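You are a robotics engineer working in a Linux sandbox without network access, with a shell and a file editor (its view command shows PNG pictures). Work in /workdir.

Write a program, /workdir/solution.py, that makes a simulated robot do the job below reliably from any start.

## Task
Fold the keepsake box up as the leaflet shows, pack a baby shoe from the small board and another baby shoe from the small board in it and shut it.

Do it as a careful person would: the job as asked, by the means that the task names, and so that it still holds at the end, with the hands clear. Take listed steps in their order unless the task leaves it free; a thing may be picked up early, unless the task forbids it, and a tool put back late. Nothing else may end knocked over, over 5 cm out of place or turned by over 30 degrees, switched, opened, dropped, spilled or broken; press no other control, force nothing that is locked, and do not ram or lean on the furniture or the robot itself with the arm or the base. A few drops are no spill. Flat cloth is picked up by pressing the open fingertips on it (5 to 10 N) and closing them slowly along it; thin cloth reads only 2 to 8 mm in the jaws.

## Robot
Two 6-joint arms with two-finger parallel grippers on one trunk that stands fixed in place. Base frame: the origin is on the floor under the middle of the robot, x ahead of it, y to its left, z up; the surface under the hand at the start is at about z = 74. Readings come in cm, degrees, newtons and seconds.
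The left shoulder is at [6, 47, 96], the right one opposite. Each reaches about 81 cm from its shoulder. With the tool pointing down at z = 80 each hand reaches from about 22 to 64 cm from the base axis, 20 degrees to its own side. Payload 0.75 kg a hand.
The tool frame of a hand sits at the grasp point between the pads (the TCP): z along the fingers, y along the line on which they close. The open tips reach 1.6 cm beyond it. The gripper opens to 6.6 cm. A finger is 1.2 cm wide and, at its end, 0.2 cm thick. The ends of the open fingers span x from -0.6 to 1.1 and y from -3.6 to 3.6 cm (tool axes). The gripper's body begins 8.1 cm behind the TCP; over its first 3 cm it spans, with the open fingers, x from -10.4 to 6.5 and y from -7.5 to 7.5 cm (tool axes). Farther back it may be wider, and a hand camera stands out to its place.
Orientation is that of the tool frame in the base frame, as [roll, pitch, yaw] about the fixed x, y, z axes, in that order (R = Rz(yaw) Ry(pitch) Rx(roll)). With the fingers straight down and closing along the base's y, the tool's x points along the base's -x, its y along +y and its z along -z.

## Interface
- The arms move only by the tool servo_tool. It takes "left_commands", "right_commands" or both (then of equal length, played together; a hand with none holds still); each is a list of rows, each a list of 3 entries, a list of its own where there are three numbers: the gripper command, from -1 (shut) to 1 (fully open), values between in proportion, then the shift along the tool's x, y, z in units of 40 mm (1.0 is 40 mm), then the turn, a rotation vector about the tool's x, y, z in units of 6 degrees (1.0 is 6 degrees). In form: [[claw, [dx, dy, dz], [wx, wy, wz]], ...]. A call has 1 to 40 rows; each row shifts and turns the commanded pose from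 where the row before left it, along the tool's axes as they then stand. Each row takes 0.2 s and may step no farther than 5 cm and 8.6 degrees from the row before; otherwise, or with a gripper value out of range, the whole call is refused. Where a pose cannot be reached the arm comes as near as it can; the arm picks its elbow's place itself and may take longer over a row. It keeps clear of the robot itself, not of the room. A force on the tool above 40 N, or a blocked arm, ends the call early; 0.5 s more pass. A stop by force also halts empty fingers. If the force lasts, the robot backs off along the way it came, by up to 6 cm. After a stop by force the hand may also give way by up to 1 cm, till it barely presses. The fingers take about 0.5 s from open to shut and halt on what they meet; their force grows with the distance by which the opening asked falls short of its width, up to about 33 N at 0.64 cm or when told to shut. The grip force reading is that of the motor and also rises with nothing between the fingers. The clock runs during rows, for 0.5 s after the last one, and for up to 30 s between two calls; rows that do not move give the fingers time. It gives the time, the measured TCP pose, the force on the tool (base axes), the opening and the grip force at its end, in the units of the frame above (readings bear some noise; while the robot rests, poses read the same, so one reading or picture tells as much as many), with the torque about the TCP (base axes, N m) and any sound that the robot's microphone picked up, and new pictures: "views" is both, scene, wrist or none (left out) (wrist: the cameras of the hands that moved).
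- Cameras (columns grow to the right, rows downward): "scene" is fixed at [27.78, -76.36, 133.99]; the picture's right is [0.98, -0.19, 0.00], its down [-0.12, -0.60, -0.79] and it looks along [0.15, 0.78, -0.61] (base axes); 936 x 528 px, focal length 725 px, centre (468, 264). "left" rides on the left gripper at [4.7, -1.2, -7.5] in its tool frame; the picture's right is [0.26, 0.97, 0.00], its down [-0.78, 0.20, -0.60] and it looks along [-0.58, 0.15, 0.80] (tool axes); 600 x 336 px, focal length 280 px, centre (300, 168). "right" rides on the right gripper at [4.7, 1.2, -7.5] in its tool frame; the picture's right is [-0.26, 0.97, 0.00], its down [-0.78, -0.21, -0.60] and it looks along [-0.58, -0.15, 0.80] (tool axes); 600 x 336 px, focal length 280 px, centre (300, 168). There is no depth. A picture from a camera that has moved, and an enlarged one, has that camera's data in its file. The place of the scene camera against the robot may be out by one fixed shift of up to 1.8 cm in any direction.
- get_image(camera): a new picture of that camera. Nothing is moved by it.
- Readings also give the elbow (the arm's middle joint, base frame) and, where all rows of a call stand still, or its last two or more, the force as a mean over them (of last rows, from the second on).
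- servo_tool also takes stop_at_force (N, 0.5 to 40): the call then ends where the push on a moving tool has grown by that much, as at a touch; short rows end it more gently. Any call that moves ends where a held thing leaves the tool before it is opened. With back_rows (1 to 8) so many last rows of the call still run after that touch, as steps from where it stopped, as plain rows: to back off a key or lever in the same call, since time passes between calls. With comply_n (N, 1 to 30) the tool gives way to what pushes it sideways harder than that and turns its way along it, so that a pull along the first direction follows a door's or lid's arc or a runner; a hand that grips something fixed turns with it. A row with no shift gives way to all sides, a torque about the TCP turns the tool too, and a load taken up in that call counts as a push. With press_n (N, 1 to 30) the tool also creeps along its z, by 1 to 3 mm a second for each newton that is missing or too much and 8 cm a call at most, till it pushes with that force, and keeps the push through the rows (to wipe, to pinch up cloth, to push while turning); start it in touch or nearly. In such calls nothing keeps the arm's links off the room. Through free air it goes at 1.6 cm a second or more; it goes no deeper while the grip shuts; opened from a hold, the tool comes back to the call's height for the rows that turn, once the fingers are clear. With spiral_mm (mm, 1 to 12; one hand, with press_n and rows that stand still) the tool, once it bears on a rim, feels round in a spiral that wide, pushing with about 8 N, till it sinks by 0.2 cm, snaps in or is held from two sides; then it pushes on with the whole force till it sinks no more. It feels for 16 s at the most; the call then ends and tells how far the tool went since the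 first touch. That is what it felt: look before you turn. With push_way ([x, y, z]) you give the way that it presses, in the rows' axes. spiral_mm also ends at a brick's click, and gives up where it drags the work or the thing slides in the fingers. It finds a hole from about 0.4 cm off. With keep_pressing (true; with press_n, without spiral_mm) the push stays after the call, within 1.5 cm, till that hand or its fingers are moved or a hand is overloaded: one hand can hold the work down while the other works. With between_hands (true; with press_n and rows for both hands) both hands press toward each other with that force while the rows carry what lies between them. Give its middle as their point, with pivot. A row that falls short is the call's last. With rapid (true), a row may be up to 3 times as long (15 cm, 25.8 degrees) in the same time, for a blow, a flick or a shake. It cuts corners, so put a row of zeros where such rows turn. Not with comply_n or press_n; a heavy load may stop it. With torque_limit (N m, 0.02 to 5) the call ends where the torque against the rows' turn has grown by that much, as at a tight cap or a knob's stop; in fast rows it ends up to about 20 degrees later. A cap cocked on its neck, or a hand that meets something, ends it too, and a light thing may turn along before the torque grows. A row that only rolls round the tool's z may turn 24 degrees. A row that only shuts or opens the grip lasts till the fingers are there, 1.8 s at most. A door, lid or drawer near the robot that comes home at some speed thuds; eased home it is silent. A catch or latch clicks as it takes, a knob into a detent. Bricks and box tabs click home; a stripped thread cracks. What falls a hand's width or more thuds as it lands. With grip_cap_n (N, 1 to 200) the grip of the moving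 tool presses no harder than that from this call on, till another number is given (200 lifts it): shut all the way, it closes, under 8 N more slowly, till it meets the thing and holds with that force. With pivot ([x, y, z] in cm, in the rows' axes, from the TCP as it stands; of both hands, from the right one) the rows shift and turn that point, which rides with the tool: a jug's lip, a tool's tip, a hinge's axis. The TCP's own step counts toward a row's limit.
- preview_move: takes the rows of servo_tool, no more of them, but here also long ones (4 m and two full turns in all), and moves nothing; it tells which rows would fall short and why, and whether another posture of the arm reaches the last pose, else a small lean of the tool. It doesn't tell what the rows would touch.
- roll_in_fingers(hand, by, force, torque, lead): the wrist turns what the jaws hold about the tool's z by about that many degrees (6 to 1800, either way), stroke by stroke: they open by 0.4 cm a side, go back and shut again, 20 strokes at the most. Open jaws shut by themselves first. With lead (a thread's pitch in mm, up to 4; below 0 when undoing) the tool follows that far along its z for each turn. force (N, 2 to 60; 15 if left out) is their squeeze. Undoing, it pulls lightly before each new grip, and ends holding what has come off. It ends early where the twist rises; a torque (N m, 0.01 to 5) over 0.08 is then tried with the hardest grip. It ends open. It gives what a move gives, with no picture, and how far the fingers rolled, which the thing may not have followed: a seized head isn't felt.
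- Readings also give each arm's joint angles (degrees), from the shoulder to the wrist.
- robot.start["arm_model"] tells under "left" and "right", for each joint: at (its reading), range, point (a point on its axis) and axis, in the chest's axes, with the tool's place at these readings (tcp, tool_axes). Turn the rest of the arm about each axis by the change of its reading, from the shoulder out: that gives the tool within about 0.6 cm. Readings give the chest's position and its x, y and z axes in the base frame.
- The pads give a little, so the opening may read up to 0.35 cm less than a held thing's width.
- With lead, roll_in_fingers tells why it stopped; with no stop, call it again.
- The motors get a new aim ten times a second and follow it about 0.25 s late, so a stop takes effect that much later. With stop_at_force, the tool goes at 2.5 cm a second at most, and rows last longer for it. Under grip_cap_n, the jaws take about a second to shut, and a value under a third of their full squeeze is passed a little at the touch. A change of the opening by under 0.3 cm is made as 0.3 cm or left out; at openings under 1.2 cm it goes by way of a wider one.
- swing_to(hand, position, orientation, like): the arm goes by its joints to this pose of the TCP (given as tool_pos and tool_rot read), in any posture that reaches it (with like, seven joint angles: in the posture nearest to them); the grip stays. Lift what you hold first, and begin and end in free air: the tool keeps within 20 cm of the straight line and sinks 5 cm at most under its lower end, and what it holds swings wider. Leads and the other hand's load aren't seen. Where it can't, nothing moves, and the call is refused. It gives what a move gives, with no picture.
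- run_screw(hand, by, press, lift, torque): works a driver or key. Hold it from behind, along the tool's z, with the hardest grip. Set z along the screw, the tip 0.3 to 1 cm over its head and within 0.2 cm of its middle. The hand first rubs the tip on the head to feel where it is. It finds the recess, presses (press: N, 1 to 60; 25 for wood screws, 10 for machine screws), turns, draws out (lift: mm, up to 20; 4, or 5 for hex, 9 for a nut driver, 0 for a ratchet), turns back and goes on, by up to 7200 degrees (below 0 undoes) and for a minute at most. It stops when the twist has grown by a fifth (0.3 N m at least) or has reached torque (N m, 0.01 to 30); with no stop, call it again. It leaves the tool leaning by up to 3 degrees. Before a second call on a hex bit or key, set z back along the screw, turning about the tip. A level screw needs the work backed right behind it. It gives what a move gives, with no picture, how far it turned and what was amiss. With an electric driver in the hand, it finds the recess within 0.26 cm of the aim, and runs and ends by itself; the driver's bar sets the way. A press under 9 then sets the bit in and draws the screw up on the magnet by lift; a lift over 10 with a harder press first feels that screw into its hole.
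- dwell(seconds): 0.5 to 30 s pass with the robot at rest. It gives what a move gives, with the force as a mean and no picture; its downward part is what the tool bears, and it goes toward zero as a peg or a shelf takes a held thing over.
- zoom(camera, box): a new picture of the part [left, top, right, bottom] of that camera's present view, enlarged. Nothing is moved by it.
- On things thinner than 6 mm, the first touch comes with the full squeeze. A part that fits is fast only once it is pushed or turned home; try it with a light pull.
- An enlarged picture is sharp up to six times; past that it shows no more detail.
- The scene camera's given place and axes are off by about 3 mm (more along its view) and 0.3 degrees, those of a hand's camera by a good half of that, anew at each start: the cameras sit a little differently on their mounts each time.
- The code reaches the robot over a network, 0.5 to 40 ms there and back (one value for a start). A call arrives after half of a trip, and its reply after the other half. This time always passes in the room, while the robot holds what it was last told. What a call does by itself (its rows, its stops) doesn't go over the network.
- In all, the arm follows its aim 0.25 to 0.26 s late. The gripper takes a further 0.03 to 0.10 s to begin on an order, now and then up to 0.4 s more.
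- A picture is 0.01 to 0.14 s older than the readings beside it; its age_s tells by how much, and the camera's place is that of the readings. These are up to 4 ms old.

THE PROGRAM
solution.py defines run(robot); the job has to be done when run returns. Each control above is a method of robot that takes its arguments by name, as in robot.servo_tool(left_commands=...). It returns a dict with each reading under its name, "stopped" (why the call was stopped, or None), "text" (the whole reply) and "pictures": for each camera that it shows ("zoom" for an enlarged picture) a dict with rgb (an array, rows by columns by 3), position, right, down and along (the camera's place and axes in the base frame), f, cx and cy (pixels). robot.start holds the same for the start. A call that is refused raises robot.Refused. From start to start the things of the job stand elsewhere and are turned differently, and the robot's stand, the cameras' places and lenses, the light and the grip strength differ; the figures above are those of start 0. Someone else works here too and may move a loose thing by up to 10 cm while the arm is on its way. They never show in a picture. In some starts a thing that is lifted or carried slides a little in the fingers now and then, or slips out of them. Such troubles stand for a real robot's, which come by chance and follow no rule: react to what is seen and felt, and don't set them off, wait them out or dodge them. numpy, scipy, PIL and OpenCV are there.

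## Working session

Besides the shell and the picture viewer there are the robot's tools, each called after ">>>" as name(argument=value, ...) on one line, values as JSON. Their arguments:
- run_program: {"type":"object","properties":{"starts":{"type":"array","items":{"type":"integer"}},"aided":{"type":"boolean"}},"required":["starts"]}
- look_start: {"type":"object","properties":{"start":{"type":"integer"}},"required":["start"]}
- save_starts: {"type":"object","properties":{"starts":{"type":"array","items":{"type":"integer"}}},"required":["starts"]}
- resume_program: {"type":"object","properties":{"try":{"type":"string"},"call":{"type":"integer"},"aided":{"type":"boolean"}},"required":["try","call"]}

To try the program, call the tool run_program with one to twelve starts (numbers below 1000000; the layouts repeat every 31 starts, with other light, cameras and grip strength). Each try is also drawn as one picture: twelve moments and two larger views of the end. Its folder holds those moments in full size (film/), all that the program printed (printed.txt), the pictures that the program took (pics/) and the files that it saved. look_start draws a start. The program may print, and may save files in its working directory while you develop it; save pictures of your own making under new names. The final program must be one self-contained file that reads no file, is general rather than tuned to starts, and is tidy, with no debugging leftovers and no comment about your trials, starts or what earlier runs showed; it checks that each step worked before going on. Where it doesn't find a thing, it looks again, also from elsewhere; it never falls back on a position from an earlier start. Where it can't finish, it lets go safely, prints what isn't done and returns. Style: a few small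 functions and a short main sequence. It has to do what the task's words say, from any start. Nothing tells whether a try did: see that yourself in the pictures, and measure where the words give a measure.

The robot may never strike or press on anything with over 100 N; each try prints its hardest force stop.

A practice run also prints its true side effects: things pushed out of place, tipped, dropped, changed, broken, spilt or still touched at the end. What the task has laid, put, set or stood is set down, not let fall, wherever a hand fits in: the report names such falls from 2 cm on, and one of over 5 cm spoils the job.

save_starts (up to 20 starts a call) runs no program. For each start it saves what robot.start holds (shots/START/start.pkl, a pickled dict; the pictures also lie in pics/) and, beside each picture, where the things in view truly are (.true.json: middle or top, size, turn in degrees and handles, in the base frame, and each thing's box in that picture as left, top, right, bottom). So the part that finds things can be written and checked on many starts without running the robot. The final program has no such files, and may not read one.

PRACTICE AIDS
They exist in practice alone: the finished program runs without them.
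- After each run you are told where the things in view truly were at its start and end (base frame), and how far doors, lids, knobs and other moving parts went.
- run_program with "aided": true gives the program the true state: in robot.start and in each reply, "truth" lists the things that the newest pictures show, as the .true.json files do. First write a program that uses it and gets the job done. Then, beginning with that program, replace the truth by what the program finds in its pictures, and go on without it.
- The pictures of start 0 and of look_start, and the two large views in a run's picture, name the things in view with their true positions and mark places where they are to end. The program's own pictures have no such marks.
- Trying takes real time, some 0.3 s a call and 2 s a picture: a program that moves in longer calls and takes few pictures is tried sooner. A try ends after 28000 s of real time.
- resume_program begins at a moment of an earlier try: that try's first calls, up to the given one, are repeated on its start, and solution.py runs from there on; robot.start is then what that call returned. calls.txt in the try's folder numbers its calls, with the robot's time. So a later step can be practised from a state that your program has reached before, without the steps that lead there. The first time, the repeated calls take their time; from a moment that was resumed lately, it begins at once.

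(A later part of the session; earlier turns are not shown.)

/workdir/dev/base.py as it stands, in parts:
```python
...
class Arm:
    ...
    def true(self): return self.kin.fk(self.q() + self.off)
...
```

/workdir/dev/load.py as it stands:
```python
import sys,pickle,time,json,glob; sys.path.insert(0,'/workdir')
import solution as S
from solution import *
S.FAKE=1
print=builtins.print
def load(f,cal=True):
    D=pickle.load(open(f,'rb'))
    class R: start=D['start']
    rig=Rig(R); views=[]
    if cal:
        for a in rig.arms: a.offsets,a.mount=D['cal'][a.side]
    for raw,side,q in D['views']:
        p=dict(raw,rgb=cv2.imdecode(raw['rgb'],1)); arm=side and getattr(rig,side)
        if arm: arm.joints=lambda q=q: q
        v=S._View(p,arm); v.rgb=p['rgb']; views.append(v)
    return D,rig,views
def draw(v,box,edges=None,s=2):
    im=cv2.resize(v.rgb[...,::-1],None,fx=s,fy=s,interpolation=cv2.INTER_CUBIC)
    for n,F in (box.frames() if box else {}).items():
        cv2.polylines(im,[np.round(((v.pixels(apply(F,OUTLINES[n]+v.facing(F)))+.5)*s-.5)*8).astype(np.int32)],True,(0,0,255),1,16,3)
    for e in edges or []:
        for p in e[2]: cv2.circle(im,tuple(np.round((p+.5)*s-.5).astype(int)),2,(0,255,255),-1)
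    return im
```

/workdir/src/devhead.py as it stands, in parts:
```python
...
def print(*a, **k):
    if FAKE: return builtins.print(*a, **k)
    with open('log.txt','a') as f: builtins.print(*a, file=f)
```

```bash
cd /workdir; grep -v look runs/071_start30/log.txt | cut -c1-150 | sed -E 's/ rot\[[^]]*\]//' | awk '/PUSH/{n=0} {n++} n<12&&n!=2 || /LOST|walked/'
```

```text
#459 PUSH 1
#468 push [ -9.3 -23.2   0.4] F[-6.  -2.2 10.6] w6.6  [32.3, 5.8, 22.0]
0.7 t4 r0 y11 | a=0.8 z=0.28 dz=0.04 dr=0.02 da=0.40 g=-0.01 lead=-0.03 F[-8.4 -3.  -2.4]
0.8 t4 r5 y11 | a=1.5 z=0.25 dz=0.00 dr=-0.07 da=0.40 g=0.03 lead=-0.02 F[-4.6 -1.3 -3. ]
1.0 t4 r10 y11 | a=2.4 z=0.19 dz=-0.06 dr=-0.04 da=0.43 g=0.05 lead=0.04 F[-3.9 -1.5 -1.3]
1.1 t4 r14 y11 | a=4.1 z=0.26 dz=-0.01 dr=-0.02 da=0.41 g=0.07 lead=0.04 F[-3.5 -1.7 -3.4]
1.2 t4 r19 y11 | a=5.6 z=0.29 dz=0.01 dr=-0.04 da=0.40 g=0.09 lead=0.03 F[-5.4 -2.7 -1.7]
1.4 t4 r24 y11 | a=6.1 z=0.22 dz=-0.06 dr=-0.04 da=0.38 g=0.12 lead=0.06 F[-5.7 -2.1 -1.4]
1.4 t7 r24 y1 | a=6.6 z=0.29 dz=0.01 dr=-0.10 da=0.41 g=0.18 lead=0.06 F[-8.8 -4.6  1.1]
1.4 t10 r24 y-9 | a=6.0 z=0.23 dz=-0.05 dr=-0.02 da=0.43 g=0.19 lead=0.11 F[-8.2 -4.7  1.9]
#488 walked g0.59 [ -8.6 -22.7   1.4] F[-7.2 -3.1 -0.6] w6.6 nwg=13 [32.3, 5.8, 23.0]
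#494 PUSH 1.3
#503 push [ -9.2 -22.7   0.4] F[-6.7 -1.8 13.5] w6.6  [32.3, 5.8, 23.0]
0.7 t4 r0 y11 | a=0.7 z=0.25 dz=0.01 dr=-0.33 da=0.03 g=0.20 lead=-0.03 F[-7.3 -3.7 -0.9]
0.8 t4 r5 y11 | a=1.2 z=0.20 dz=-0.04 dr=-0.34 da=0.04 g=0.40 lead=-0.01 F[-6.2 -1.9 -2.4]
1.0 t4 r10 y11 | a=2.4 z=0.21 dz=-0.04 dr=-0.15 da=0.06 g=0.49 lead=0.02 F[-6.9 -2.6 -0.9]
1.1 t4 r14 y11 | a=3.6 z=0.22 dz=-0.03 dr=-0.12 da=0.06 g=0.57 lead=0.05 F[-6.5 -3.2 -0.2]
1.2 t4 r19 y11 | a=6.2 z=0.32 dz=0.06 dr=-0.37 da=0.08 g=0.79 lead=-0.01 F[-5.9 -3.6  0.8]
1.4 t4 r24 y11 | a=5.8 z=0.22 dz=-0.05 dr=-0.24 da=0.09 g=0.93 lead=0.01 F[-8.4 -7.1  3.5]
1.4 t7 r24 y1 | a=5.9 z=0.24 dz=-0.03 dr=-0.23 da=0.11 g=1.07 lead=0.04 F[-10.7  -7.2   4.3]
1.4 t10 r24 y-9 | a=6.0 z=0.26 dz=-0.00 dr=-0.07 da=0.10 g=1.12 lead=0.05 F[-12.3  -9.    4.7]
#517 LOST 1.4 10 4 11 ahead0.13 g1.58 [ -7.6 -23.2   0.8] F[-6.2 -2.2 -3.1] w6.6 nwg=6 [32.7, 6.1, 25.0]
#522 PUSH 1
#542 push [ -9.3 -22.9   0.4] F[-6.7 -1.7 12.8] w6.6  [32.6, 5.7, 22.0]
0.7 t4 r0 y11 | a=0.9 z=0.27 dz=0.04 dr=-0.05 da=0.16 g=0.03 lead=-0.03 F[-8.4 -5.3 -1.1]
0.8 t4 r5 y11 | a=1.1 z=0.20 dz=-0.04 dr=-0.21 da=0.17 g=0.16 lead=-0.00 F[-4.2 -1.4  0.5]
1.0 t4 r10 y11 | a=2.4 z=0.20 dz=-0.05 dr=-0.11 da=0.16 g=0.22 lead=0.04 F[-4.6 -1.8 -0.8]
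1.1 t4 r14 y11 | a=3.7 z=0.23 dz=-0.03 dr=-0.06 da=0.17 g=0.26 lead=0.06 F[-5.4 -1.7 -3. ]
1.2 t4 r19 y11 | a=5.6 z=0.28 dz=0.02 dr=-0.09 da=0.15 g=0.31 lead=0.04 F[-5.2 -3.4 -0.4]
1.4 t4 r24 y11 | a=6.1 z=0.23 dz=-0.05 dr=-0.13 da=0.14 g=0.39 lead=0.06 F[-6.3 -3.9 -0.2]
1.4 t7 r24 y1 | a=6.3 z=0.27 dz=-0.01 dr=-0.14 da=0.16 g=0.47 lead=0.06 F[-7.6 -4.4  0.7]
1.4 t10 r24 y-9 | a=6.0 z=0.21 dz=-0.06 dr=-0.02 da=0.17 g=0.49 lead=0.10 F[-9.4 -5.   2.7]
#562 walked g1.00 [ -8.2 -22.4   1.3] F[-8.5 -4.3 -1. ] w6.6 nwg=12 [32.8, 5.9, 23.0]
#568 PUSH 1.3
#577 push [ -9.2 -22.8   0.4] F[-6.5 -1.5 15.7] w6.6  [32.9, 5.9, 24.0]
0.7 t4 r0 y11 | a=1.0 z=0.29 dz=0.04 dr=-0.31 da=0.03 g=0.19 lead=-0.03 F[-7.3 -4.4 -1.4]
0.8 t4 r5 y11 | a=1.2 z=0.21 dz=-0.05 dr=-0.32 da=0.08 g=0.38 lead=0.01 F[-5.6 -2.2 -2.1]
1.0 t4 r10 y11 | a=2.4 z=0.19 dz=-0.07 dr=-0.18 da=0.11 g=0.48 lead=0.08 F[-6.2 -2.8  0.2]
1.1 t4 r14 y11 | a=3.6 z=0.20 dz=-0.07 dr=-0.11 da=0.10 g=0.55 lead=0.14 F[-5.6 -3.2  0.2]
1.2 t4 r19 y11 | a=6.9 z=0.40 dz=0.12 dr=-0.35 da=0.13 g=0.76 lead=0.06 F[-4.8 -2.9 -2.2]
1.4 t4 r24 y11 | a=6.3 z=0.24 dz=-0.04 dr=-0.23 da=0.12 g=0.89 lead=0.09 F[-7.3 -4.9  1.6]
1.4 t7 r24 y1 | a=6.0 z=0.23 dz=-0.05 dr=-0.21 da=0.16 g=1.02 lead=0.13 F[-11.   -6.4   2.9]
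1.4 t10 r24 y-9 | a=6.1 z=0.23 dz=-0.05 dr=-0.19 da=0.21 g=1.14 lead=0.17 F[-10.4  -7.2   1.8]
#592 LOST 1.4 11 9 11 ahead0.06 g1.52 [ -7.7 -23.3   1. ] F[-6.1 -3.  -3.7] w6.6 nwg=9 [33.1, 6.1, 26.0]
#597 PUSH 1.6
#617 push [ -9.2 -23.    0.4] F[-5.5 -1.6 10.8] w6.6  [32.4, 5.8, 22.0]
0.7 t4 r0 y11 | a=1.6 z=0.35 dz=0.12 dr=-0.48 da=0.30 g=0.29 lead=-0.10 F[-8.1 -4.1 -2.9]
0.8 t4 r5 y11 | a=2.0 z=0.28 dz=0.04 dr=-0.51 da=0.36 g=0.59 lead=-0.14 F[-6.1 -2.6 -2.4]
1.0 t4 r10 y11 | a=2.4 z=0.22 dz=-0.03 dr=-0.40 da=0.38 g=0.83 lead=-0.13 F[-7.2 -3.7  0.5]
1.1 t4 r14 y11 | a=4.6 z=0.31 dz=0.05 dr=-0.60 da=0.46 g=1.19 lead=-0.18 F[-6.5 -4.1 -2.5]
1.2 t4 r19 y11 | a=4.7 z=0.22 dz=-0.03 dr=-0.38 da=0.44 g=1.42 lead=-0.18 F[-9.1 -8.   5.8]
#623 LOST 1.4 4 24 11 ahead0.33 g1.61 [ -7.5 -23.3   0.7] F[-9.8 -7.7  4.2] w6.6 nwg=6 [33.0, 6.2, 25.0]
#623 TROUBLE the finger slipped off the near wing
#628 PUSH 1
#648 push [ -9.3 -23.    0.4] F[-6.2 -1.5 12.2] w6.6  [32.7, 5.6, 22.0]
0.7 t4 r0 y11 | a=0.9 z=0.27 dz=0.04 dr=-0.04 da=0.22 g=0.02 lead=-0.02 F[-7.7 -4.1 -2.3]
0.8 t4 r5 y11 | a=1.1 z=0.20 dz=-0.04 dr=-0.10 da=0.24 g=0.09 lead=0.02 F[-5.2 -1.4 -1.5]
1.0 t4 r10 y11 | a=2.6 z=0.21 dz=-0.03 dr=-0.07 da=0.24 g=0.13 lead=0.07 F[-4.  -0.9 -2.5]
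1.1 t4 r14 y11 | a=4.0 z=0.25 dz=-0.00 dr=-0.04 da=0.22 g=0.15 lead=0.08 F[-5.3 -2.5 -2.1]
1.2 t4 r19 y11 | a=5.1 z=0.24 dz=-0.02 dr=-0.01 da=0.22 g=0.16 lead=0.09 F[-3.7 -2.8 -1.2]
1.4 t4 r24 y11 | a=6.6 z=0.27 dz=-0.01 dr=-0.07 da=0.15 g=0.20 lead=0.10 F[-6.5 -3.5  0.8]
1.4 t7 r24 y1 | a=7.3 z=0.34 dz=0.07 dr=-0.11 da=0.20 g=0.26 lead=0.05 F[-8.3 -3.   0.4]
1.4 t10 r24 y-9 | a=5.9 z=0.25 dz=-0.02 dr=-0.01 da=0.21 g=0.27 lead=0.08 F[-8.4 -3.7  0.6]
#668 walked g0.74 [ -8.5 -22.4   1.4] F[-6.8 -3.6  0.3] w6.6 nwg=12 [32.8, 5.7, 23.0]
#674 PUSH 1.3
#683 push [ -9.2 -22.9   0.4] F[-6.9 -2.1 14.9] w6.6  [32.8, 5.7, 23.0]
0.7 t4 r0 y11 | a=1.8 z=0.30 dz=0.06 dr=-0.38 da=0.18 g=0.23 lead=-0.05 F[-7.8 -4.  -2.7]
0.8 t4 r5 y11 | a=1.7 z=0.22 dz=-0.03 dr=-0.38 da=0.17 g=0.45 lead=-0.02 F[-5.5 -3.  -0.7]
1.0 t4 r10 y11 | a=3.0 z=0.23 dz=-0.02 dr=-0.30 da=0.22 g=0.64 lead=0.00 F[-6.8 -1.6 -2.7]
1.1 t4 r14 y11 | a=5.0 z=0.26 dz=0.01 dr=-0.42 da=0.25 g=0.89 lead=-0.00 F[-5.5 -3.5 -1.5]
1.2 t4 r19 y11 | a=5.4 z=0.22 dz=-0.04 dr=-0.28 da=0.25 g=1.06 lead=0.03 F[-8.  -6.8  1.6]
1.4 t4 r24 y11 | a=6.5 z=0.21 dz=-0.05 dr=-0.29 da=0.26 g=1.23 lead=0.06 F[-7.3 -6.3  1.8]
1.4 t7 r24 y1 | a=6.7 z=0.23 dz=-0.03 dr=-0.22 da=0.28 g=1.36 lead=0.09 F[-9.7 -6.2  3.5]
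1.4 t10 r24 y-9 | a=6.7 z=0.26 dz=-0.00 dr=-0.12 da=0.29 g=1.43 lead=0.11 F[-11.   -7.2   2.1]
#693 LOST 1.4 10 14 -9 ahead0.09 g1.54 [ -7.7 -22.1   0.9] F[-8.4 -5.9 -0.9] w6.6 nwg=7 [33.2, 6.1, 26.0]
#698 PUSH 1.6
#718 push [ -9.2 -23.    0.4] F[-6.  -1.7 10.5] w6.6  [32.3, 5.7, 22.0]
0.7 t4 r0 y11 | a=2.5 z=0.38 dz=0.15 dr=-0.59 da=0.36 g=0.36 lead=-0.14 F[-7.6 -4.3 -3. ]
0.8 t4 r5 y11 | a=1.1 z=0.20 dz=-0.04 dr=-0.53 da=0.36 g=0.67 lead=-0.13 F[-5.5 -4.1 -1. ]
1.0 t4 r10 y11 | a=2.8 z=0.25 dz=0.01 dr=-0.49 da=0.41 g=0.97 lead=-0.14 F[-6.2 -3.5 -2.2]
1.1 t4 r14 y11 | a=3.6 z=0.22 dz=-0.02 dr=-0.27 da=0.41 g=1.13 lead=-0.13 F[-7.3 -6.2  2.1]
1.2 t4 r19 y11 | a=5.1 z=0.27 dz=0.02 dr=-0.48 da=0.39 g=1.42 lead=-0.17 F[-8.6 -5.   1.6]
#724 LOST 1.4 4 24 11 ahead0.40 g1.66 [ -7.4 -23.2   0.7] F[-9.5 -7.8  4.8] w6.6 nwg=6 [33.0, 6.2, 25.0]
#724 TROUBLE the finger slipped off the near wing
```

```bash
cd /workdir; for s in 2 3; do echo == $s; sed -n '/STAGE edges/,/STAGE shoes/p' runs/068_start$s/log.txt | cut -c1-200 | sed -E 's/ moved \[[^]]*\]//; s/ \[[0-9. ,-]*\]$//' | grep -vE 'carried|^#[0-9]+ \[[^(]*$' ; done; grep -E 'lowered|push ' runs/06[256]*/log.txt | cut -c1-160
```

```text
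== 2
#611 STAGE edges
#614 shoes [41.9 37.7] 57 [13.2  4.8] 51 | [36.6 24.4] 63 [11.5  4.9] 47 | true [(41.1, 37.5, 76.2, 67.0, 0), (36.1, 24.4, 76.2, 72.0, 0)]
#617 shoes [42.1 37.9] 66 [14.3  4.4] 51 | [36.8 24.5] 70 [12.4  4.2] 43 | true [(41.1, 37.5, 76.2, 67.0, 0), (36.1, 24.4, 76.2, 72.0, 0)]
#620 shoes [39.8 32.1] 69 [28.5  4.4] 109 | true [(41.1, 37.5, 76.2, 67.0, 0), (36.1, 24.4, 76.2, 72.0, 0)]
#623 shoes [42.2 38. ] 67 [13.7  4.2] 47 | [37.8 27.3] 73 [5.  3.5] 14 | true [(41.1, 37.5, 76.2, 67.0, 0), (36.1, 24.4, 76.2, 72.0, 0)]
#626 shoes [42.2 38.1] 68 [14.5  4.3] 51 | [37.1 25.2] 71 [10.6  4.1] 35 | true [(41.1, 37.5, 76.2, 67.0, 0), (36.1, 24.4, 76.2, 72.0, 0)]
#629 shoes [39.8 32.2] 69 [28.3  4.3] 107 | true [(41.1, 37.5, 76.2, 67.0, 0), (36.1, 24.4, 76.2, 72.0, 0)]
#632 shoes [42.  37.6] 67 [13.1  4.4] 46 | [37.5 26.3] 71 [7.  3.8] 22 | true [(41.1, 37.5, 76.2, 67.0, 0), (36.1, 24.4, 76.2, 72.0, 0)]
#635 shoes [42.2 38.2] 68 [14.8  4.4] 52 | [37.  24.8] 71 [11.6  4. ] 39 | true [(41.1, 37.5, 76.2, 67.0, 0), (36.1, 24.4, 76.2, 72.0, 0)]
#638 shoes [39.8 32.2] 69 [28.5  4.5] 109 | true [(41.1, 37.5, 76.2, 67.0, 0), (36.1, 24.4, 76.2, 72.0, 0)]
#641 shoes [42.2 37.9] 67 [13.5  4.3] 47 | [37.8 27.4] 71 [4.5 3.5] 12 | true [(41.1, 37.5, 76.2, 67.0, 0), (36.1, 24.4, 76.2, 72.0, 0)]
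#644 shoes [42.2 38.1] 67 [14.6  4.3] 51 | [37.2 25.4] 71 [10.2  4.1] 34 | true [(41.1, 37.5, 76.2, 67.0, 0), (36.1, 24.4, 76.2, 72.0, 0)]
#647 shoes [42.  37.8] 67 [14.2  4.5] 50 | [36.8 24.5] 71 [12.1  4.3] 42 | true [(41.1, 37.5, 76.2, 67.0, 0), (36.1, 24.4, 76.2, 72.0, 0)]
#650 shoes [39.8 32.2] 69 [28.4  4.3] 109 | true [(41.1, 37.5, 76.2, 67.0, 0), (36.1, 24.4, 76.2, 72.0, 0)]
#653 shoes [42.2 37.9] 67 [13.5  4.2] 46 | [37.9 27.5] 70 [4.5 3.5] 12 | true [(41.1, 37.5, 76.2, 67.0, 0), (36.1, 24.4, 76.2, 72.0, 0)]
#656 shoes [42.2 38.1] 67 [14.7  4.3] 51 | [37.2 25.3] 71 [10.5  4.1] 35 | true [(41.1, 37.5, 76.2, 67.0, 0), (36.1, 24.4, 76.2, 72.0, 0)]
#659 shoes [39.8 32.1] 69 [28.4  4.4] 108 | true [(41.1, 37.5, 76.2, 67.0, 0), (36.1, 24.4, 76.2, 72.0, 0)]
#662 shoes [42.  37.7] 67 [13.1  4.4] 46 | [37.5 26.3] 71 [7.  3.9] 21 | true [(41.1, 37.5, 76.2, 67.0, 0), (36.1, 24.4, 76.2, 72.0, 0)]
#665 shoes [42.2 38.3] 68 [15.   4.4] 52 | [37. 25.] 71 [11.5  4.2] 39 | true [(41.1, 37.5, 76.2, 67.0, 0), (36.1, 24.4, 76.2, 72.0, 0)]
#667 around [ 7.3 17.5  1.7] F[-0.5  0.2  0.4] w6.6 
#667
#668 grip [ 7.6 17.4  1.8] F[0.1 0.2 0.9] w3.53 
#669 [-0.   0.1 -0. ] [(36.0, 24.8, 83.6, 72.0, 0), (41.1, 37.5, 76.2, 67.0, 0)]
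#670 [-0.2  0.3 -0.4] [(31.4, 3.6, 83.2, 9.0, 1), (41.1, 37.5, 76.2, 67.0, 0)]
#673 look put_shoe [22, 143] [32.1  6.7  8.3] err [ 0.3 -0.1 -0.7] !far back ear:92(79)
#674 [ 0.   0.  -0.1] [(31.6, 3.6, 83.2, 9.0, 0), (41.1, 37.5, 76.2, 67.0, 0)]
#675 [ 0.  -0.1  0. ] [(31.6, 3.5, 77.3, 9.0, 0), (41.1, 37.5, 76.2, 67.0, 0)]
#676 [ 0.  -0.   0.1] [(31.6, 3.5, 76.1, 9.0, 0), (41.1, 37.5, 76.2, 67.0, 0)]
#677 open [ 0.1 -3.7  1.6] F[-0.5 -0.8  0.4] w4.79 
#682 look stand_back [166, 147] [32.1  6.5  8.2] err [ 0.3 -0.3 -0.8] !far back ear:92(79)
#685 shoes [42.4 38.3] 70 [16.1  3.7] 43 | [32.1  3.1] 8 [12.  4.] 40 | true [(31.6, 3.5, 76.1, 9.0, 0), (41.1, 37.5, 76.2, 67.0, 0)]
#688 shoes [41.9 37.6] 57 [13.1  4.7] 50 | true [(31.6, 3.5, 76.1, 9.0, 0), (41.1, 37.5, 76.2, 67.0, 0)]
#691 shoes [42.1 37.5] 64 [12.3  4.2] 43 | true [(31.6, 3.5, 76.1, 9.0, 0), (41.1, 37.5, 76.2, 67.0, 0)]
#694 shoes [42.2 37.7] 66 [12.5  4.2] 43 | true [(31.6, 3.5, 76.1, 9.0, 0), (41.1, 37.5, 76.2, 67.0, 0)]
#696 around [14.3 29.7  1.8] F[ 0.7 -1.   0.6] w6.6 
#696
#697 grip [14.4 29.3  1.6] F[-2.1  0.4  1.6] w3.56 
#698 [-0.1  0.1 -0. ] [(31.6, 3.5, 76.1, 9.0, 0), (40.9, 37.7, 83.9, 67.0, 0)]
#699 [-0.2  0.1 -0.3] [(31.6, 3.5, 76.1, 9.0, 0), (30.7, 9.0, 83.5, 9.0, 1)]
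#702 look put_shoe [17, 139] [32.1  6.6  8.3] err [ 0.3 -0.2 -0.7] !far back ear:92(79)
#703 [ 0.2 -0.  -0. ] [(31.6, 3.5, 76.1, 9.0, 0), (30.9, 9.0, 83.5, 8.0, 1)]
#704 [0.2 0.  0.1] [(31.6, 3.5, 76.1, 9.0, 0), (30.9, 9.1, 77.6, 8.0, 0)]
#705 [ 0.   0.2 -0.1] [(31.6, 3.5, 76.1, 9.0, 0), (30.7, 9.2, 76.2, 9.0, 0)]
#706 open [-0.1  2.3  1.4] F[-0.8  1.5  0.4] w4.82 
#711 look stand_back [151, 154] [32.1  6.5  8.4] err [ 0.3 -0.3 -0.6] !far back ear:92(79)
#714 shoes [31.3  8.8] 8 [12.   4.1] 40 | true [(31.6, 3.5, 76.1, 9.0, 0), (30.6, 9.2, 76.1, 8.0, 0)]
#714 STAGE shoes
== 3
#560 STAGE edges
#563 shoes [51.1 29.5] -14 [11.4  4.5] 34 | [38.  31.7] -2 [12.   4.4] 42 | true [(50.8, 30.1, 76.2, -10.0, 0), (36.9, 32.0, 76.2, -5.0, 0)]
#566 shoes [52.3 29.8] -8 [13.7  4.3] 46 | [38.2 31.6] -4 [12.1  4.1] 40 | true [(50.8, 30.1, 76.2, -10.0, 0), (36.9, 32.0, 76.2, -5.0, 0)]
#569 shoes [46.3 30.6] -7 [28.5  4.3] 105 | true [(50.8, 30.1, 76.2, -10.0, 0), (36.9, 32.0, 76.2, -5.0, 0)]
#572 shoes [52.5 29.7] -9 [13.6  4.1] 45 | [41.1 31.3] -7 [4.2 3.4] 11 | true [(50.8, 30.1, 76.2, -10.0, 0), (36.9, 32.0, 76.2, -5.0, 0)]
#575 shoes [52.6 29.7] -9 [14.4  4.2] 48 | [39.1 31.5] -5 [9.8 4. ] 32 | true [(50.8, 30.1, 76.2, -10.0, 0), (36.9, 32.0, 76.2, -5.0, 0)]
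#578 shoes [52.8 29.7] -8 [15.   4.1] 50 | [38.3 31.6] -5 [12.3  4.1] 40 | true [(50.8, 30.1, 76.2, -10.0, 0), (36.9, 32.0, 76.2, -5.0, 0)]
#580 around [ 9.8 23.7  1.9] F[ 1.  -0.3  1.1] w6.6 
#580
#581 grip [ 9.7 23.8  1.7] F[-0.5 -0.1  5.8] w3.5 
#582 [-0.1 -0.  -0.1] [(36.9, 32.1, 83.8, -5.0, 1), (50.8, 30.2, 76.2, -10.0, 0)]
#583 [ 0.1  0.5 -0.6] [(31.4, 4.0, 83.3, 8.0, 1), (50.8, 30.2, 76.2, -10.0, 0)]
#586 look put_shoe [18, 208] [32.2  7.   8.2] err [0.8 0.  0.2] !far back ear:94(78)
#587 [ 0.2 -0.2  0.1] [(31.5, 3.5, 83.7, 8.0, 1), (50.8, 30.2, 76.2, -10.0, 0)]
#588 [ 0.1  0.1 -0. ] [(31.4, 3.8, 77.5, 8.0, 0), (50.8, 30.2, 76.2, -10.0, 0)]
#589 [ 0. -0. -0.] [(31.3, 3.7, 76.2, 7.0, 1), (50.8, 30.2, 76.2, -10.0, 0)]
#590 open [-0.  -3.6  1.5] F[ 0.  -1.5  0.3] w4.78 
#595 look stand_back [131, 227] [32.1  6.8  8.3] err [ 0.7 -0.2  0.3] !far back ear:94(78)
#598 shoes [53.7 28.6] 19 [12.7  3.3] 25 | [32.5  3.5] 7 [11.9  4. ] 39 | true [(31.3, 3.7, 76.1, 7.0, 0), (50.8, 30.2, 76.2, -10.0, 0)]
#601 shoes [51.2 29.7] -13 [11.6  4.5] 37 | true [(31.3, 3.7, 76.1, 7.0, 0), (50.8, 30.2, 76.2, -10.0, 0)]
#604 shoes [52.  29.7] -11 [12.2  4.2] 41 | true [(31.3, 3.7, 76.1, 7.0, 0), (50.8, 30.2, 76.2, -10.0, 0)]
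#607 shoes [52.2 29.8] -10 [12.3  4.1] 41 | true [(31.3, 3.7, 76.1, 7.0, 0), (50.8, 30.2, 76.2, -10.0, 0)]
#609 around [23.3 19.6  1.8] F[1.3 0.  0.5] w6.58 
#609
#610 grip [23.3 19.8  1.9] F[ 3.5 -1.5  0.2] w3.45 
#611 [-0.2  0.1 -0.1] [(31.3, 3.7, 76.1, 7.0, 0), (50.5, 30.4, 83.7, -10.0, 0)]
#612 [ 0.2  0.2 -0.2] [(31.3, 3.7, 76.1, 7.0, 0), (30.4, 9.3, 83.5, 8.0, 1)]
#615 look put_shoe [20, 234] [32.2  7.   8. ] err [ 0.8  0.  -0. ] !far back ear:94(78)
#616 [0.2 0.  0.1] [(31.3, 3.7, 76.1, 7.0, 0), (30.5, 9.3, 83.5, 9.0, 0)]
#617 [-0.   0.  -0.1] [(31.3, 3.7, 76.1, 7.0, 0), (30.2, 9.3, 77.3, 8.0, 1)]
#618 [ 0.1 -0.   0. ] [(31.4, 3.6, 76.1, 7.0, 0), (30.3, 9.2, 76.1, 6.0, 1)]
#619 open [0.1 1.8 1.6] F[-0.2  1.1  0.7] w4.71 
#624 look stand_back [124, 240] [32.1  6.7  8.3] err [ 0.7 -0.2  0.3] !far back ear:94(78)
#627 shoes [31.4  8.9] 6 [11.7  4. ] 38 | true [(31.4, 3.6, 76.1, 7.0, 0), (30.3, 9.1, 76.1, 6.0, 0)]
#627 STAGE shoes
runs/062_start13/log.txt:#723 push [ 0.1 -6.6  8.7] F[ 1.  -0.4  3.1] w6.6 lid=42 back=90 fbe=90 nbe=90 fwg=100 nwg=92 flap=53 fw=90 [34.9, -5.0, 0.0]
runs/062_start13/log.txt:#725 lowered [-0.  -6.5  6.4] F[-0.6  0.   3.7] w6.6 back=90 lid=60 fbe=90 nbe=90 fwg=100 nwg=92 fw=90 nw=89 flap=53 [34.8, -5.0, 0.0]
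runs/065_start13/log.txt:#723 push [-0.1 -6.7  8.8] F[ 0.3 -0.2  3.6] w6.6 lid=42 back=90 fbe=90 nbe=90 fwg=100 nwg=92 flap=53 fw=90 [34.9, -4.8, -1.0]
runs/065_start13/log.txt:#725 lowered [-0.1 -5.9  6.2] F[ 0.8 -0.4  3.7] w6.04 back=90 lid=62 fbe=90 nbe=90 fwg=100 nwg=92 fw=90 nw=90 flap=53 [35.0, -4.5, -1.0
runs/066_start13/log.txt:#723 push [ 0.1 -6.7  8.8] F[0.8 0.4 3.6] w6.57 lid=42 back=90 fbe=90 nbe=90 fwg=100 nwg=92 flap=53 fw=90 [34.9, -4.8, 0.0]
runs/066_start13/log.txt:#725 lowered [-0.1 -5.9  6.2] F[ 0.9 -0.3  3.6] w6.29 back=90 lid=60 fbe=90 nbe=90 fwg=100 nwg=92 fw=90 nw=89 flap=53 [34.9, -4.5, 0.0]
```

```bash
cd /workdir; python3 - <<'E'
import json
for s in (0,1,2,5,9,17):
    for c in ('scene','left'):
        T=json.load(open(f'shots/{s}/pics/000_{c}.true.json'))['things']
        print(s,c,[(t['name'],t.get('size'),t.get('yaw')) for t in T if 'shoe' in t['name'] or 'board' in t['name']])
E
cat tmp/sh.py; ls runs/*/shoe*.pkl | wc -l
```

```text
0 scene [('baby shoe', [4.4, 10.7, 3.6], -68.0), ('baby shoe', [4.4, 10.7, 3.6], -73.0), ('small board', [7.0, 28.0, 0.4], -71.0)]
0 left [('baby shoe', [4.4, 10.7, 3.6], -68.0), ('baby shoe', [4.4, 10.7, 3.6], -73.0), ('small board', [7.0, 28.0, 0.4], -71.0)]
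1 scene [('baby shoe', [4.4, 10.7, 3.6], 78.0), ('baby shoe', [4.4, 10.7, 3.6], 73.0), ('small board', [7.0, 28.0, 0.4], 75.0)]
1 left [('baby shoe', [4.4, 10.7, 3.6], 78.0), ('baby shoe', [4.4, 10.7, 3.6], 73.0), ('small board', [7.0, 28.0, 0.4], 75.0)]
2 scene [('baby shoe', [4.4, 10.7, 3.6], 158.0), ('baby shoe', [4.4, 10.7, 3.6], 163.0), ('small board', [7.0, 28.0, 0.4], 160.0)]
2 left [('baby shoe', [4.4, 10.7, 3.6], 158.0), ('baby shoe', [4.4, 10.7, 3.6], 163.0), ('small board', [7.0, 28.0, 0.4], 160.0)]
5 scene [('baby shoe', [4.4, 10.7, 3.6], -108.0), ('baby shoe', [4.4, 10.7, 3.6], -113.0), ('small board', [7.0, 28.0, 0.4], -111.0)]
5 left [('baby shoe', [4.4, 10.7, 3.6], -108.0), ('baby shoe', [4.4, 10.7, 3.6], -113.0), ('small board', [7.0, 28.0, 0.4], -111.0)]
9 scene [('baby shoe', [4.4, 10.7, 3.6], -77.0), ('baby shoe', [4.4, 10.7, 3.6], -82.0), ('small board', [7.0, 28.0, 0.4], -80.0)]
9 left [('baby shoe', [4.4, 10.7, 3.6], -77.0), ('baby shoe', [4.4, 10.7, 3.6], -82.0), ('small board', [7.0, 28.0, 0.4], -80.0)]
17 scene [('baby shoe', [4.4, 10.7, 3.6], -77.0), ('baby shoe', [4.4, 10.7, 3.6], -82.0), ('small board', [7.0, 28.0, 0.4], -80.0)]
17 left [('baby shoe', [4.4, 10.7, 3.6], -77.0), ('baby shoe', [4.4, 10.7, 3.6], -82.0), ('small board', [7.0, 28.0, 0.4], -80.0)]
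sys_path=__import__('sys').path.insert(0,'/workdir/dev')
from load import *
ims=[]
for f in sys.argv[1:]:
    D,rig,views=load(f); v=views[0]; im=v.rgb[...,::-1].copy(); e=cv2.morphologyEx(v.pink.astype('u1'),cv2.MORPH_GRADIENT,np.ones((2,2),'u1'))>0; im[e]=(0,255,0); ims.append(im)
while len(ims)%3: ims.append(ims[0]*0)
cv2.imwrite('/workdir/tmp/a.png',np.vstack([np.hstack(ims[i:i+3]) for i in range(0,len(ims),3)]))
52
```

```bash
cd /workdir; ls; ls src dev; wc -l src/*.py; cat dev/b.sh; cat src/main.py
```

```text
dev
pics
runs
shots
solution.py
src
start0
tmp
dev:
b.sh
base.py
e1.py
e2.py
e3.py
e4.py
e5.py
e6.py
e7.py
e8.py
fake.py
fit0.py
fit1.py
geom.py
l.sh
lid.sh
load.py
mk.sh
mont.py
pinch_ear.txt
res.sh
show.py
smoke.py
srch.py
steps_ctx6.py
t.sh

src:
core.py
devhead.py
devmain.py
e1.py
lid.py
look.py
m1.py
m2.py
m3.py
m4.py
main.py
model.py
shoes.py
steps.py
vision.py
x1.py
x2.py
x3.py
x4.py
x5.py
x6.py
x7.py
  263 src/core.py
   41 src/devhead.py
   40 src/devmain.py
   15 src/e1.py
  142 src/lid.py
   87 src/look.py
    6 src/m1.py
    5 src/m2.py
    3 src/m3.py
    5 src/m4.py
   29 src/main.py
   87 src/model.py
  114 src/shoes.py
  387 src/steps.py
  203 src/vision.py
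   23 src/x1.py
   41 src/x2.py
   17 src/x3.py
   18 src/x4.py
    8 src/x5.py
    7 src/x6.py
    3 src/x7.py
 1544 total
#!/bin/bash
cd /workdir; cat src/core.py src/model.py src/vision.py src/look.py src/devhead.py src/steps.py src/shoes.py src/lid.py src/devmain.py "$@" > solution.py; python3 -c "import solution"


# ---------------------------------------------------------------- the job

def let_go(rig):
    """Open the jaws and lift both hands clear of the work."""
    for arm in rig.arms:
        with suppress(Failure, rig.robot.Refused):
            arm.reset()
            arm.stay(width=max(arm.width, 3), rows=3).go()
            withdraw(arm, max(0, TABLE + 21 - arm.pose()[2, 3])).go()


def run(robot):
    rig, box = setup(robot)
    try:
        stand_back(rig, box)
        fold_tray(rig, box)
        for name in ('far wing', 'near wing', 'flap'):
            fold_lid_edge(rig, box, name)
        note('STAGE edges')
        for count, slot in enumerate(SLOTS):
            pack_shoe(rig, box, slot, SLOTS[:count])
        note('STAGE shoes')
        shut_lid(rig, box)
        note('STAGE shut')
    except Failure as trouble:
        let_go(rig)
        note('Not done:', trouble)
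```

```bash
cd /workdir; cat src/core.py
```

```text
from contextlib import suppress
from functools import lru_cache

import cv2
import numpy as np
from scipy.ndimage import map_coordinates
from scipy.spatial.transform import Rotation

X, Y, UP = np.eye(3)
TABLE = 74.0
OPEN = 6.6
TIP = np.array([0.3, 0, 1.6])                    # middle of the shut fingertips, tool frame
LAG = np.array([.25, .48, .41, .14, .1, .25])    # degrees by which friction holds each joint back
GIVE = np.array([.7, .2, .28, .7, .42, 2.])      # degrees by which each joint yields per N m
JOINTS = [0, 1, 3, 4, 5, 6]


class Failure(Exception):
    """A step of the job could not be completed."""


# ---------------------------------------------------------------- geometry

def unit(v):
    return np.asarray(v, float) / np.linalg.norm(v)


def rot(v):
    """Rotation matrix of a rotation vector in degrees."""
    return cv2.Rodrigues(np.radians(np.asarray(v, float)))[0]


def rotvec(R):
    return Rotation.from_matrix(R).as_rotvec(degrees=True)


def pose(p, R=np.eye(3)):
    T = np.eye(4)
    T[:3, :3], T[:3, 3] = R, p
    return T


def about(point, v):
    """Turn by the rotation vector v about an axis through point."""
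    R = rot(v)
    return pose(point - R @ point, R)


def apply(T, p):
    return np.asarray(p, float) @ T[:3, :3].T + T[:3, 3]


def frame(z, x):
    """Tool orientation with the fingers along z and the hand camera on the side x."""
    z = unit(z)
    x = unit(x - z * np.dot(x, z))
    return np.column_stack([x, np.cross(z, x), z])


def leaning(toward, degrees, camera):
    """Fingers down, the wrist leaning toward a level direction."""
    return rot(degrees * np.cross(UP, unit(toward))) @ frame(-UP, camera)


def tool(p, R, offset=0):
    """TCP pose that puts the fingertips, or a point offset from them, at p."""
    return pose(np.asarray(p, float) - R @ (TIP + offset), R)


def blend(A, B, s):
    turn = rotvec(A[:3, :3].T @ B[:3, :3])
    return pose(A[:3, 3] + s * (B[:3, 3] - A[:3, 3]), A[:3, :3] @ rot(s * turn))


def gap(A, B):
    """Distance and angle between two poses."""
    return np.linalg.norm(B[:3, 3] - A[:3, 3]), np.linalg.norm(rotvec(A[:3, :3].T @ B[:3, :3]))


# ---------------------------------------------------------------- arms

class Chain:
    """Kinematics of one arm."""

    def __init__(self, start, side):
        model, chest = start['arm_model'][side], np.array(start['chest position'])
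        self.at = np.array(model['at'])[JOINTS]
        self.limits = np.array(model['range'])[JOINTS].T
        self.points = np.array(model['point'])[JOINTS] + chest
        self.axes = np.array([unit(model['axis'][i]) for i in JOINTS])
        axes = Rotation.from_matrix(np.transpose(model['tool_axes'])).as_matrix()
        self.home = pose(model['tcp'] + chest, axes)

    def jacobian(self, q):
        T, points, axes = np.eye(4), [], []
        for point, axis, angle in zip(self.points, self.axes, q - self.at):
            points.append(apply(T, point))
            axes.append(T[:3, :3] @ axis)
            T = T @ about(point, axis * angle)
        T = T @ self.home
        return T, np.vstack([np.cross(axes, T[:3, 3] - points).T, np.transpose(axes)])

    def forward(self, q):
        return self.jacobian(q)[0]

    def inverse(self, G, q):
        """Joint angles near q for the pose G, and the miss that remains."""
        for _ in range(40):
            T, J = self.jacobian(q)
            error = np.r_[G[:3, 3] - T[:3, 3], 20 * cv2.Rodrigues(G[:3, :3] @ T[:3, :3].T)[0].ravel()]
            if np.abs(error).max() < 2e-3:
                break
            J[3:] *= 20
            step = np.degrees(np.linalg.solve(J.T @ J + .3 * np.eye(6), J.T @ error))
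            q = np.clip(q + step * min(1, 25 / np.abs(step).max()), *self.limits)
        return q, np.abs(error).max()

    def solve(self, G):
        """Joint angles for the pose G with the elbow up and the wrist bent down."""
        out = G[:3, 3] - 20 * G[:3, 2] - self.points[1]
        waist = self.axes[0][2] * np.degrees(np.arctan2(out[1], out[0]))
        spin = rotvec(frame(G[:3, 2], -out * [1, 1, 0] - 30 * UP).T @ G[:3, :3])[2]
        tries = [self.inverse(G, np.array([waist, 25, 80, 0, 60, np.clip(s * spin, -170, 170)])) for s in (1, -1)]
        return min(tries, key=lambda t: (t[1] > .05, t[0][4] < 0, abs(t[0][3])))


class Arm:
    """Queues the rows of one arm, with allowance for its joint offsets, friction and give."""

    def __init__(self, rig, side):
        self.rig, self.side = rig, side
        self.sign = 1 if side == 'left' else -1
        self.chain = Chain(rig.start, side)
        self.offsets, self.mount = np.zeros((2, 6))
        self.width = self.reading('grip_width')
        self.free = True
        self.reset()

    def reset(self):
        self.way, self.bend, self.load, self.lead = np.zeros(6), np.zeros(6), np.zeros(3), np.zeros(3)
        self.aim, self.wanted, self.rows = self.joints(), None, []

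    def reading(self, name):
        return self.rig.last[f'{self.side}_{name}']

    def joints(self):
        """Joint readings, refined by the finer reading of the TCP."""
        q = np.array(self.reading('joint angles'))[JOINTS]
        T, J = self.chain.jacobian(q)
        J, error = J[:3], self.reading('tool_pos') - T[:3, 3]
        return q + np.degrees(J.T @ np.linalg.solve(J @ J.T + 10 * np.eye(3), error))

    def pose(self):
        return self.chain.forward(self.joints() + self.offsets)

    def goal(self):
        return self.chain.forward(self.aim + self.offsets)

    def command(self):
        lag = LAG + [0, .008 * self.aim[1], 0, 0, 0, 0]
        return self.chain.forward(self.aim + self.bend + lag * self.way)

    def row(self, q, load, width):
        T, J = self.chain.jacobian(q)
        bend = GIVE * (J.T @ np.r_[load, np.cross(T[:3, :3] @ TIP, load)]) / 100
        before, q = self.command(), q - self.offsets
        self.way = np.clip(self.way + (q + bend - self.aim - self.bend) / .06, -1, 1)
        self.aim, self.bend, self.load, self.width = q, bend, load, width
        after = self.command()
        count = int(np.max(np.divide(gap(before, after), [4.8, 8.4]))) + 1
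        for i in range(count):
            D = np.linalg.inv(blend(before, after, i / count)) @ blend(before, after, (i + 1) / count)
            self.rows.append([min(1., 2 * width / OPEN - 1), (D[:3, 3] / 4).tolist(), (rotvec(D[:3, :3]) / 6).tolist()])

    def to(self, G, load=None, width=None, step=2.5, turn=5, rows=1):
        """Queue a straight move; load is the force that the fingertips exert at its end."""
        A, load0, width0 = self.goal(), self.load, self.width
        load = load0 if load is None else load * np.ones(3)
        width = width0 if width is None else width
        distance, angle = gap(A, G)
        count = max(rows, int(max(distance / step, angle / turn, np.linalg.norm(load - load0) / 4)) + 1)
        for s in np.arange(1, count + 1) / count:
            q, miss = self.chain.inverse(blend(A, G, s), self.aim + self.offsets)
            if miss > .5:
                raise Failure(f'the {self.side} hand cannot reach {np.round(G[:3, 3])}')
            self.row(q, load0 + s * (load - load0), width0 + s * (width - width0))
        return self

    def shift(self, by, **how):
        return self.to(pose(by) @ self.goal(), **how)

    def stay(self, **how):
        return self.to(self.goal(), **how)

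    def swing(self, G, width=None):
        """Queue a move by the joints through free air."""
        q0, (q1, miss) = self.aim + self.offsets, self.chain.solve(G)
        if miss > .5:
            raise Failure(f'the {self.side} hand cannot reach {np.round(G[:3, 3])}')
        path = np.linspace(q0, q1, 21)
        poses = [self.chain.forward(q) for q in path]
        steps = np.array([gap(a, b) for a, b in zip(poses, poses[1:])]) / [3.2, 6]
        cost = np.r_[0, np.cumsum(np.maximum(steps.max(1), np.abs(q1 - q0).max() / 160 + 1e-6))]
        for c in np.linspace(0, cost[-1], int(cost[-1]) + 2)[1:]:
            s = np.interp(c, cost, np.linspace(0, 1, 21))
            self.row(q0 + s * (q1 - q0), np.zeros(3), self.width if width is None else width)
        return self

    def follow(self, G, axes=np.eye(3), **how):
        """Queue a move to G against a load; what is missing along the given axes is made up in the next moves."""
        self.free, self.wanted = False, (G, axes)
        return self.to(pose(self.lead) @ G, **how)

    def settle(self):
        """Take note of where the last move has ended."""
        if self.wanted:
            (G, axes), self.wanted = self.wanted, None
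            miss = apply(G, TIP) - apply(self.pose(), TIP)
            self.lead = np.clip((self.lead + .7 * miss) @ np.transpose(axes), -1.2, 1.2) @ axes
        elif self.free and not self.load.any():
            self.aim = self.joints()

    def go(self, **options):
        return self.rig.go(**options)


class Rig:
    """Both arms and the cameras."""

    def __init__(self, robot):
        self.robot = robot
        self.start = self.last = robot.start
        self.heard = []
        self.left, self.right = self.arms = Arm(self, 'left'), Arm(self, 'right')

    def go(self, **options):
        """Play the queued rows of both arms together; False if they ended because a held thing left the jaws."""
        moving = [arm for arm in self.arms if arm.rows]
        count = max(len(arm.rows) for arm in moving)
        rows = {}
        for arm in moving:
            still = [arm.rows[-1][0], [0, 0, 0], [0, 0, 0]]
            rows[f'{arm.side}_commands'], arm.rows = arm.rows + [still] * (count - len(arm.rows)), []
        for i in range(0, count, 40):
            self.last = self.robot.servo_tool(**{key: r[i:i + 40] for key, r in rows.items()}, **options)
            self.heard += ['click'] * self.last['text'].count('click')
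            if self.last['stopped']:
                for arm in moving:
                    arm.reset()
                if 'left the tool' in self.last['stopped']:
                    return False
                raise Failure(f"a move was stopped: {self.last['stopped']}")
        for arm in moving:
            arm.settle()
        return True

    def wait(self, seconds):
        self.last = self.robot.dwell(seconds=seconds)

    def picture(self, camera):
        return self.robot.get_image(camera=camera)['pictures'][camera]
```

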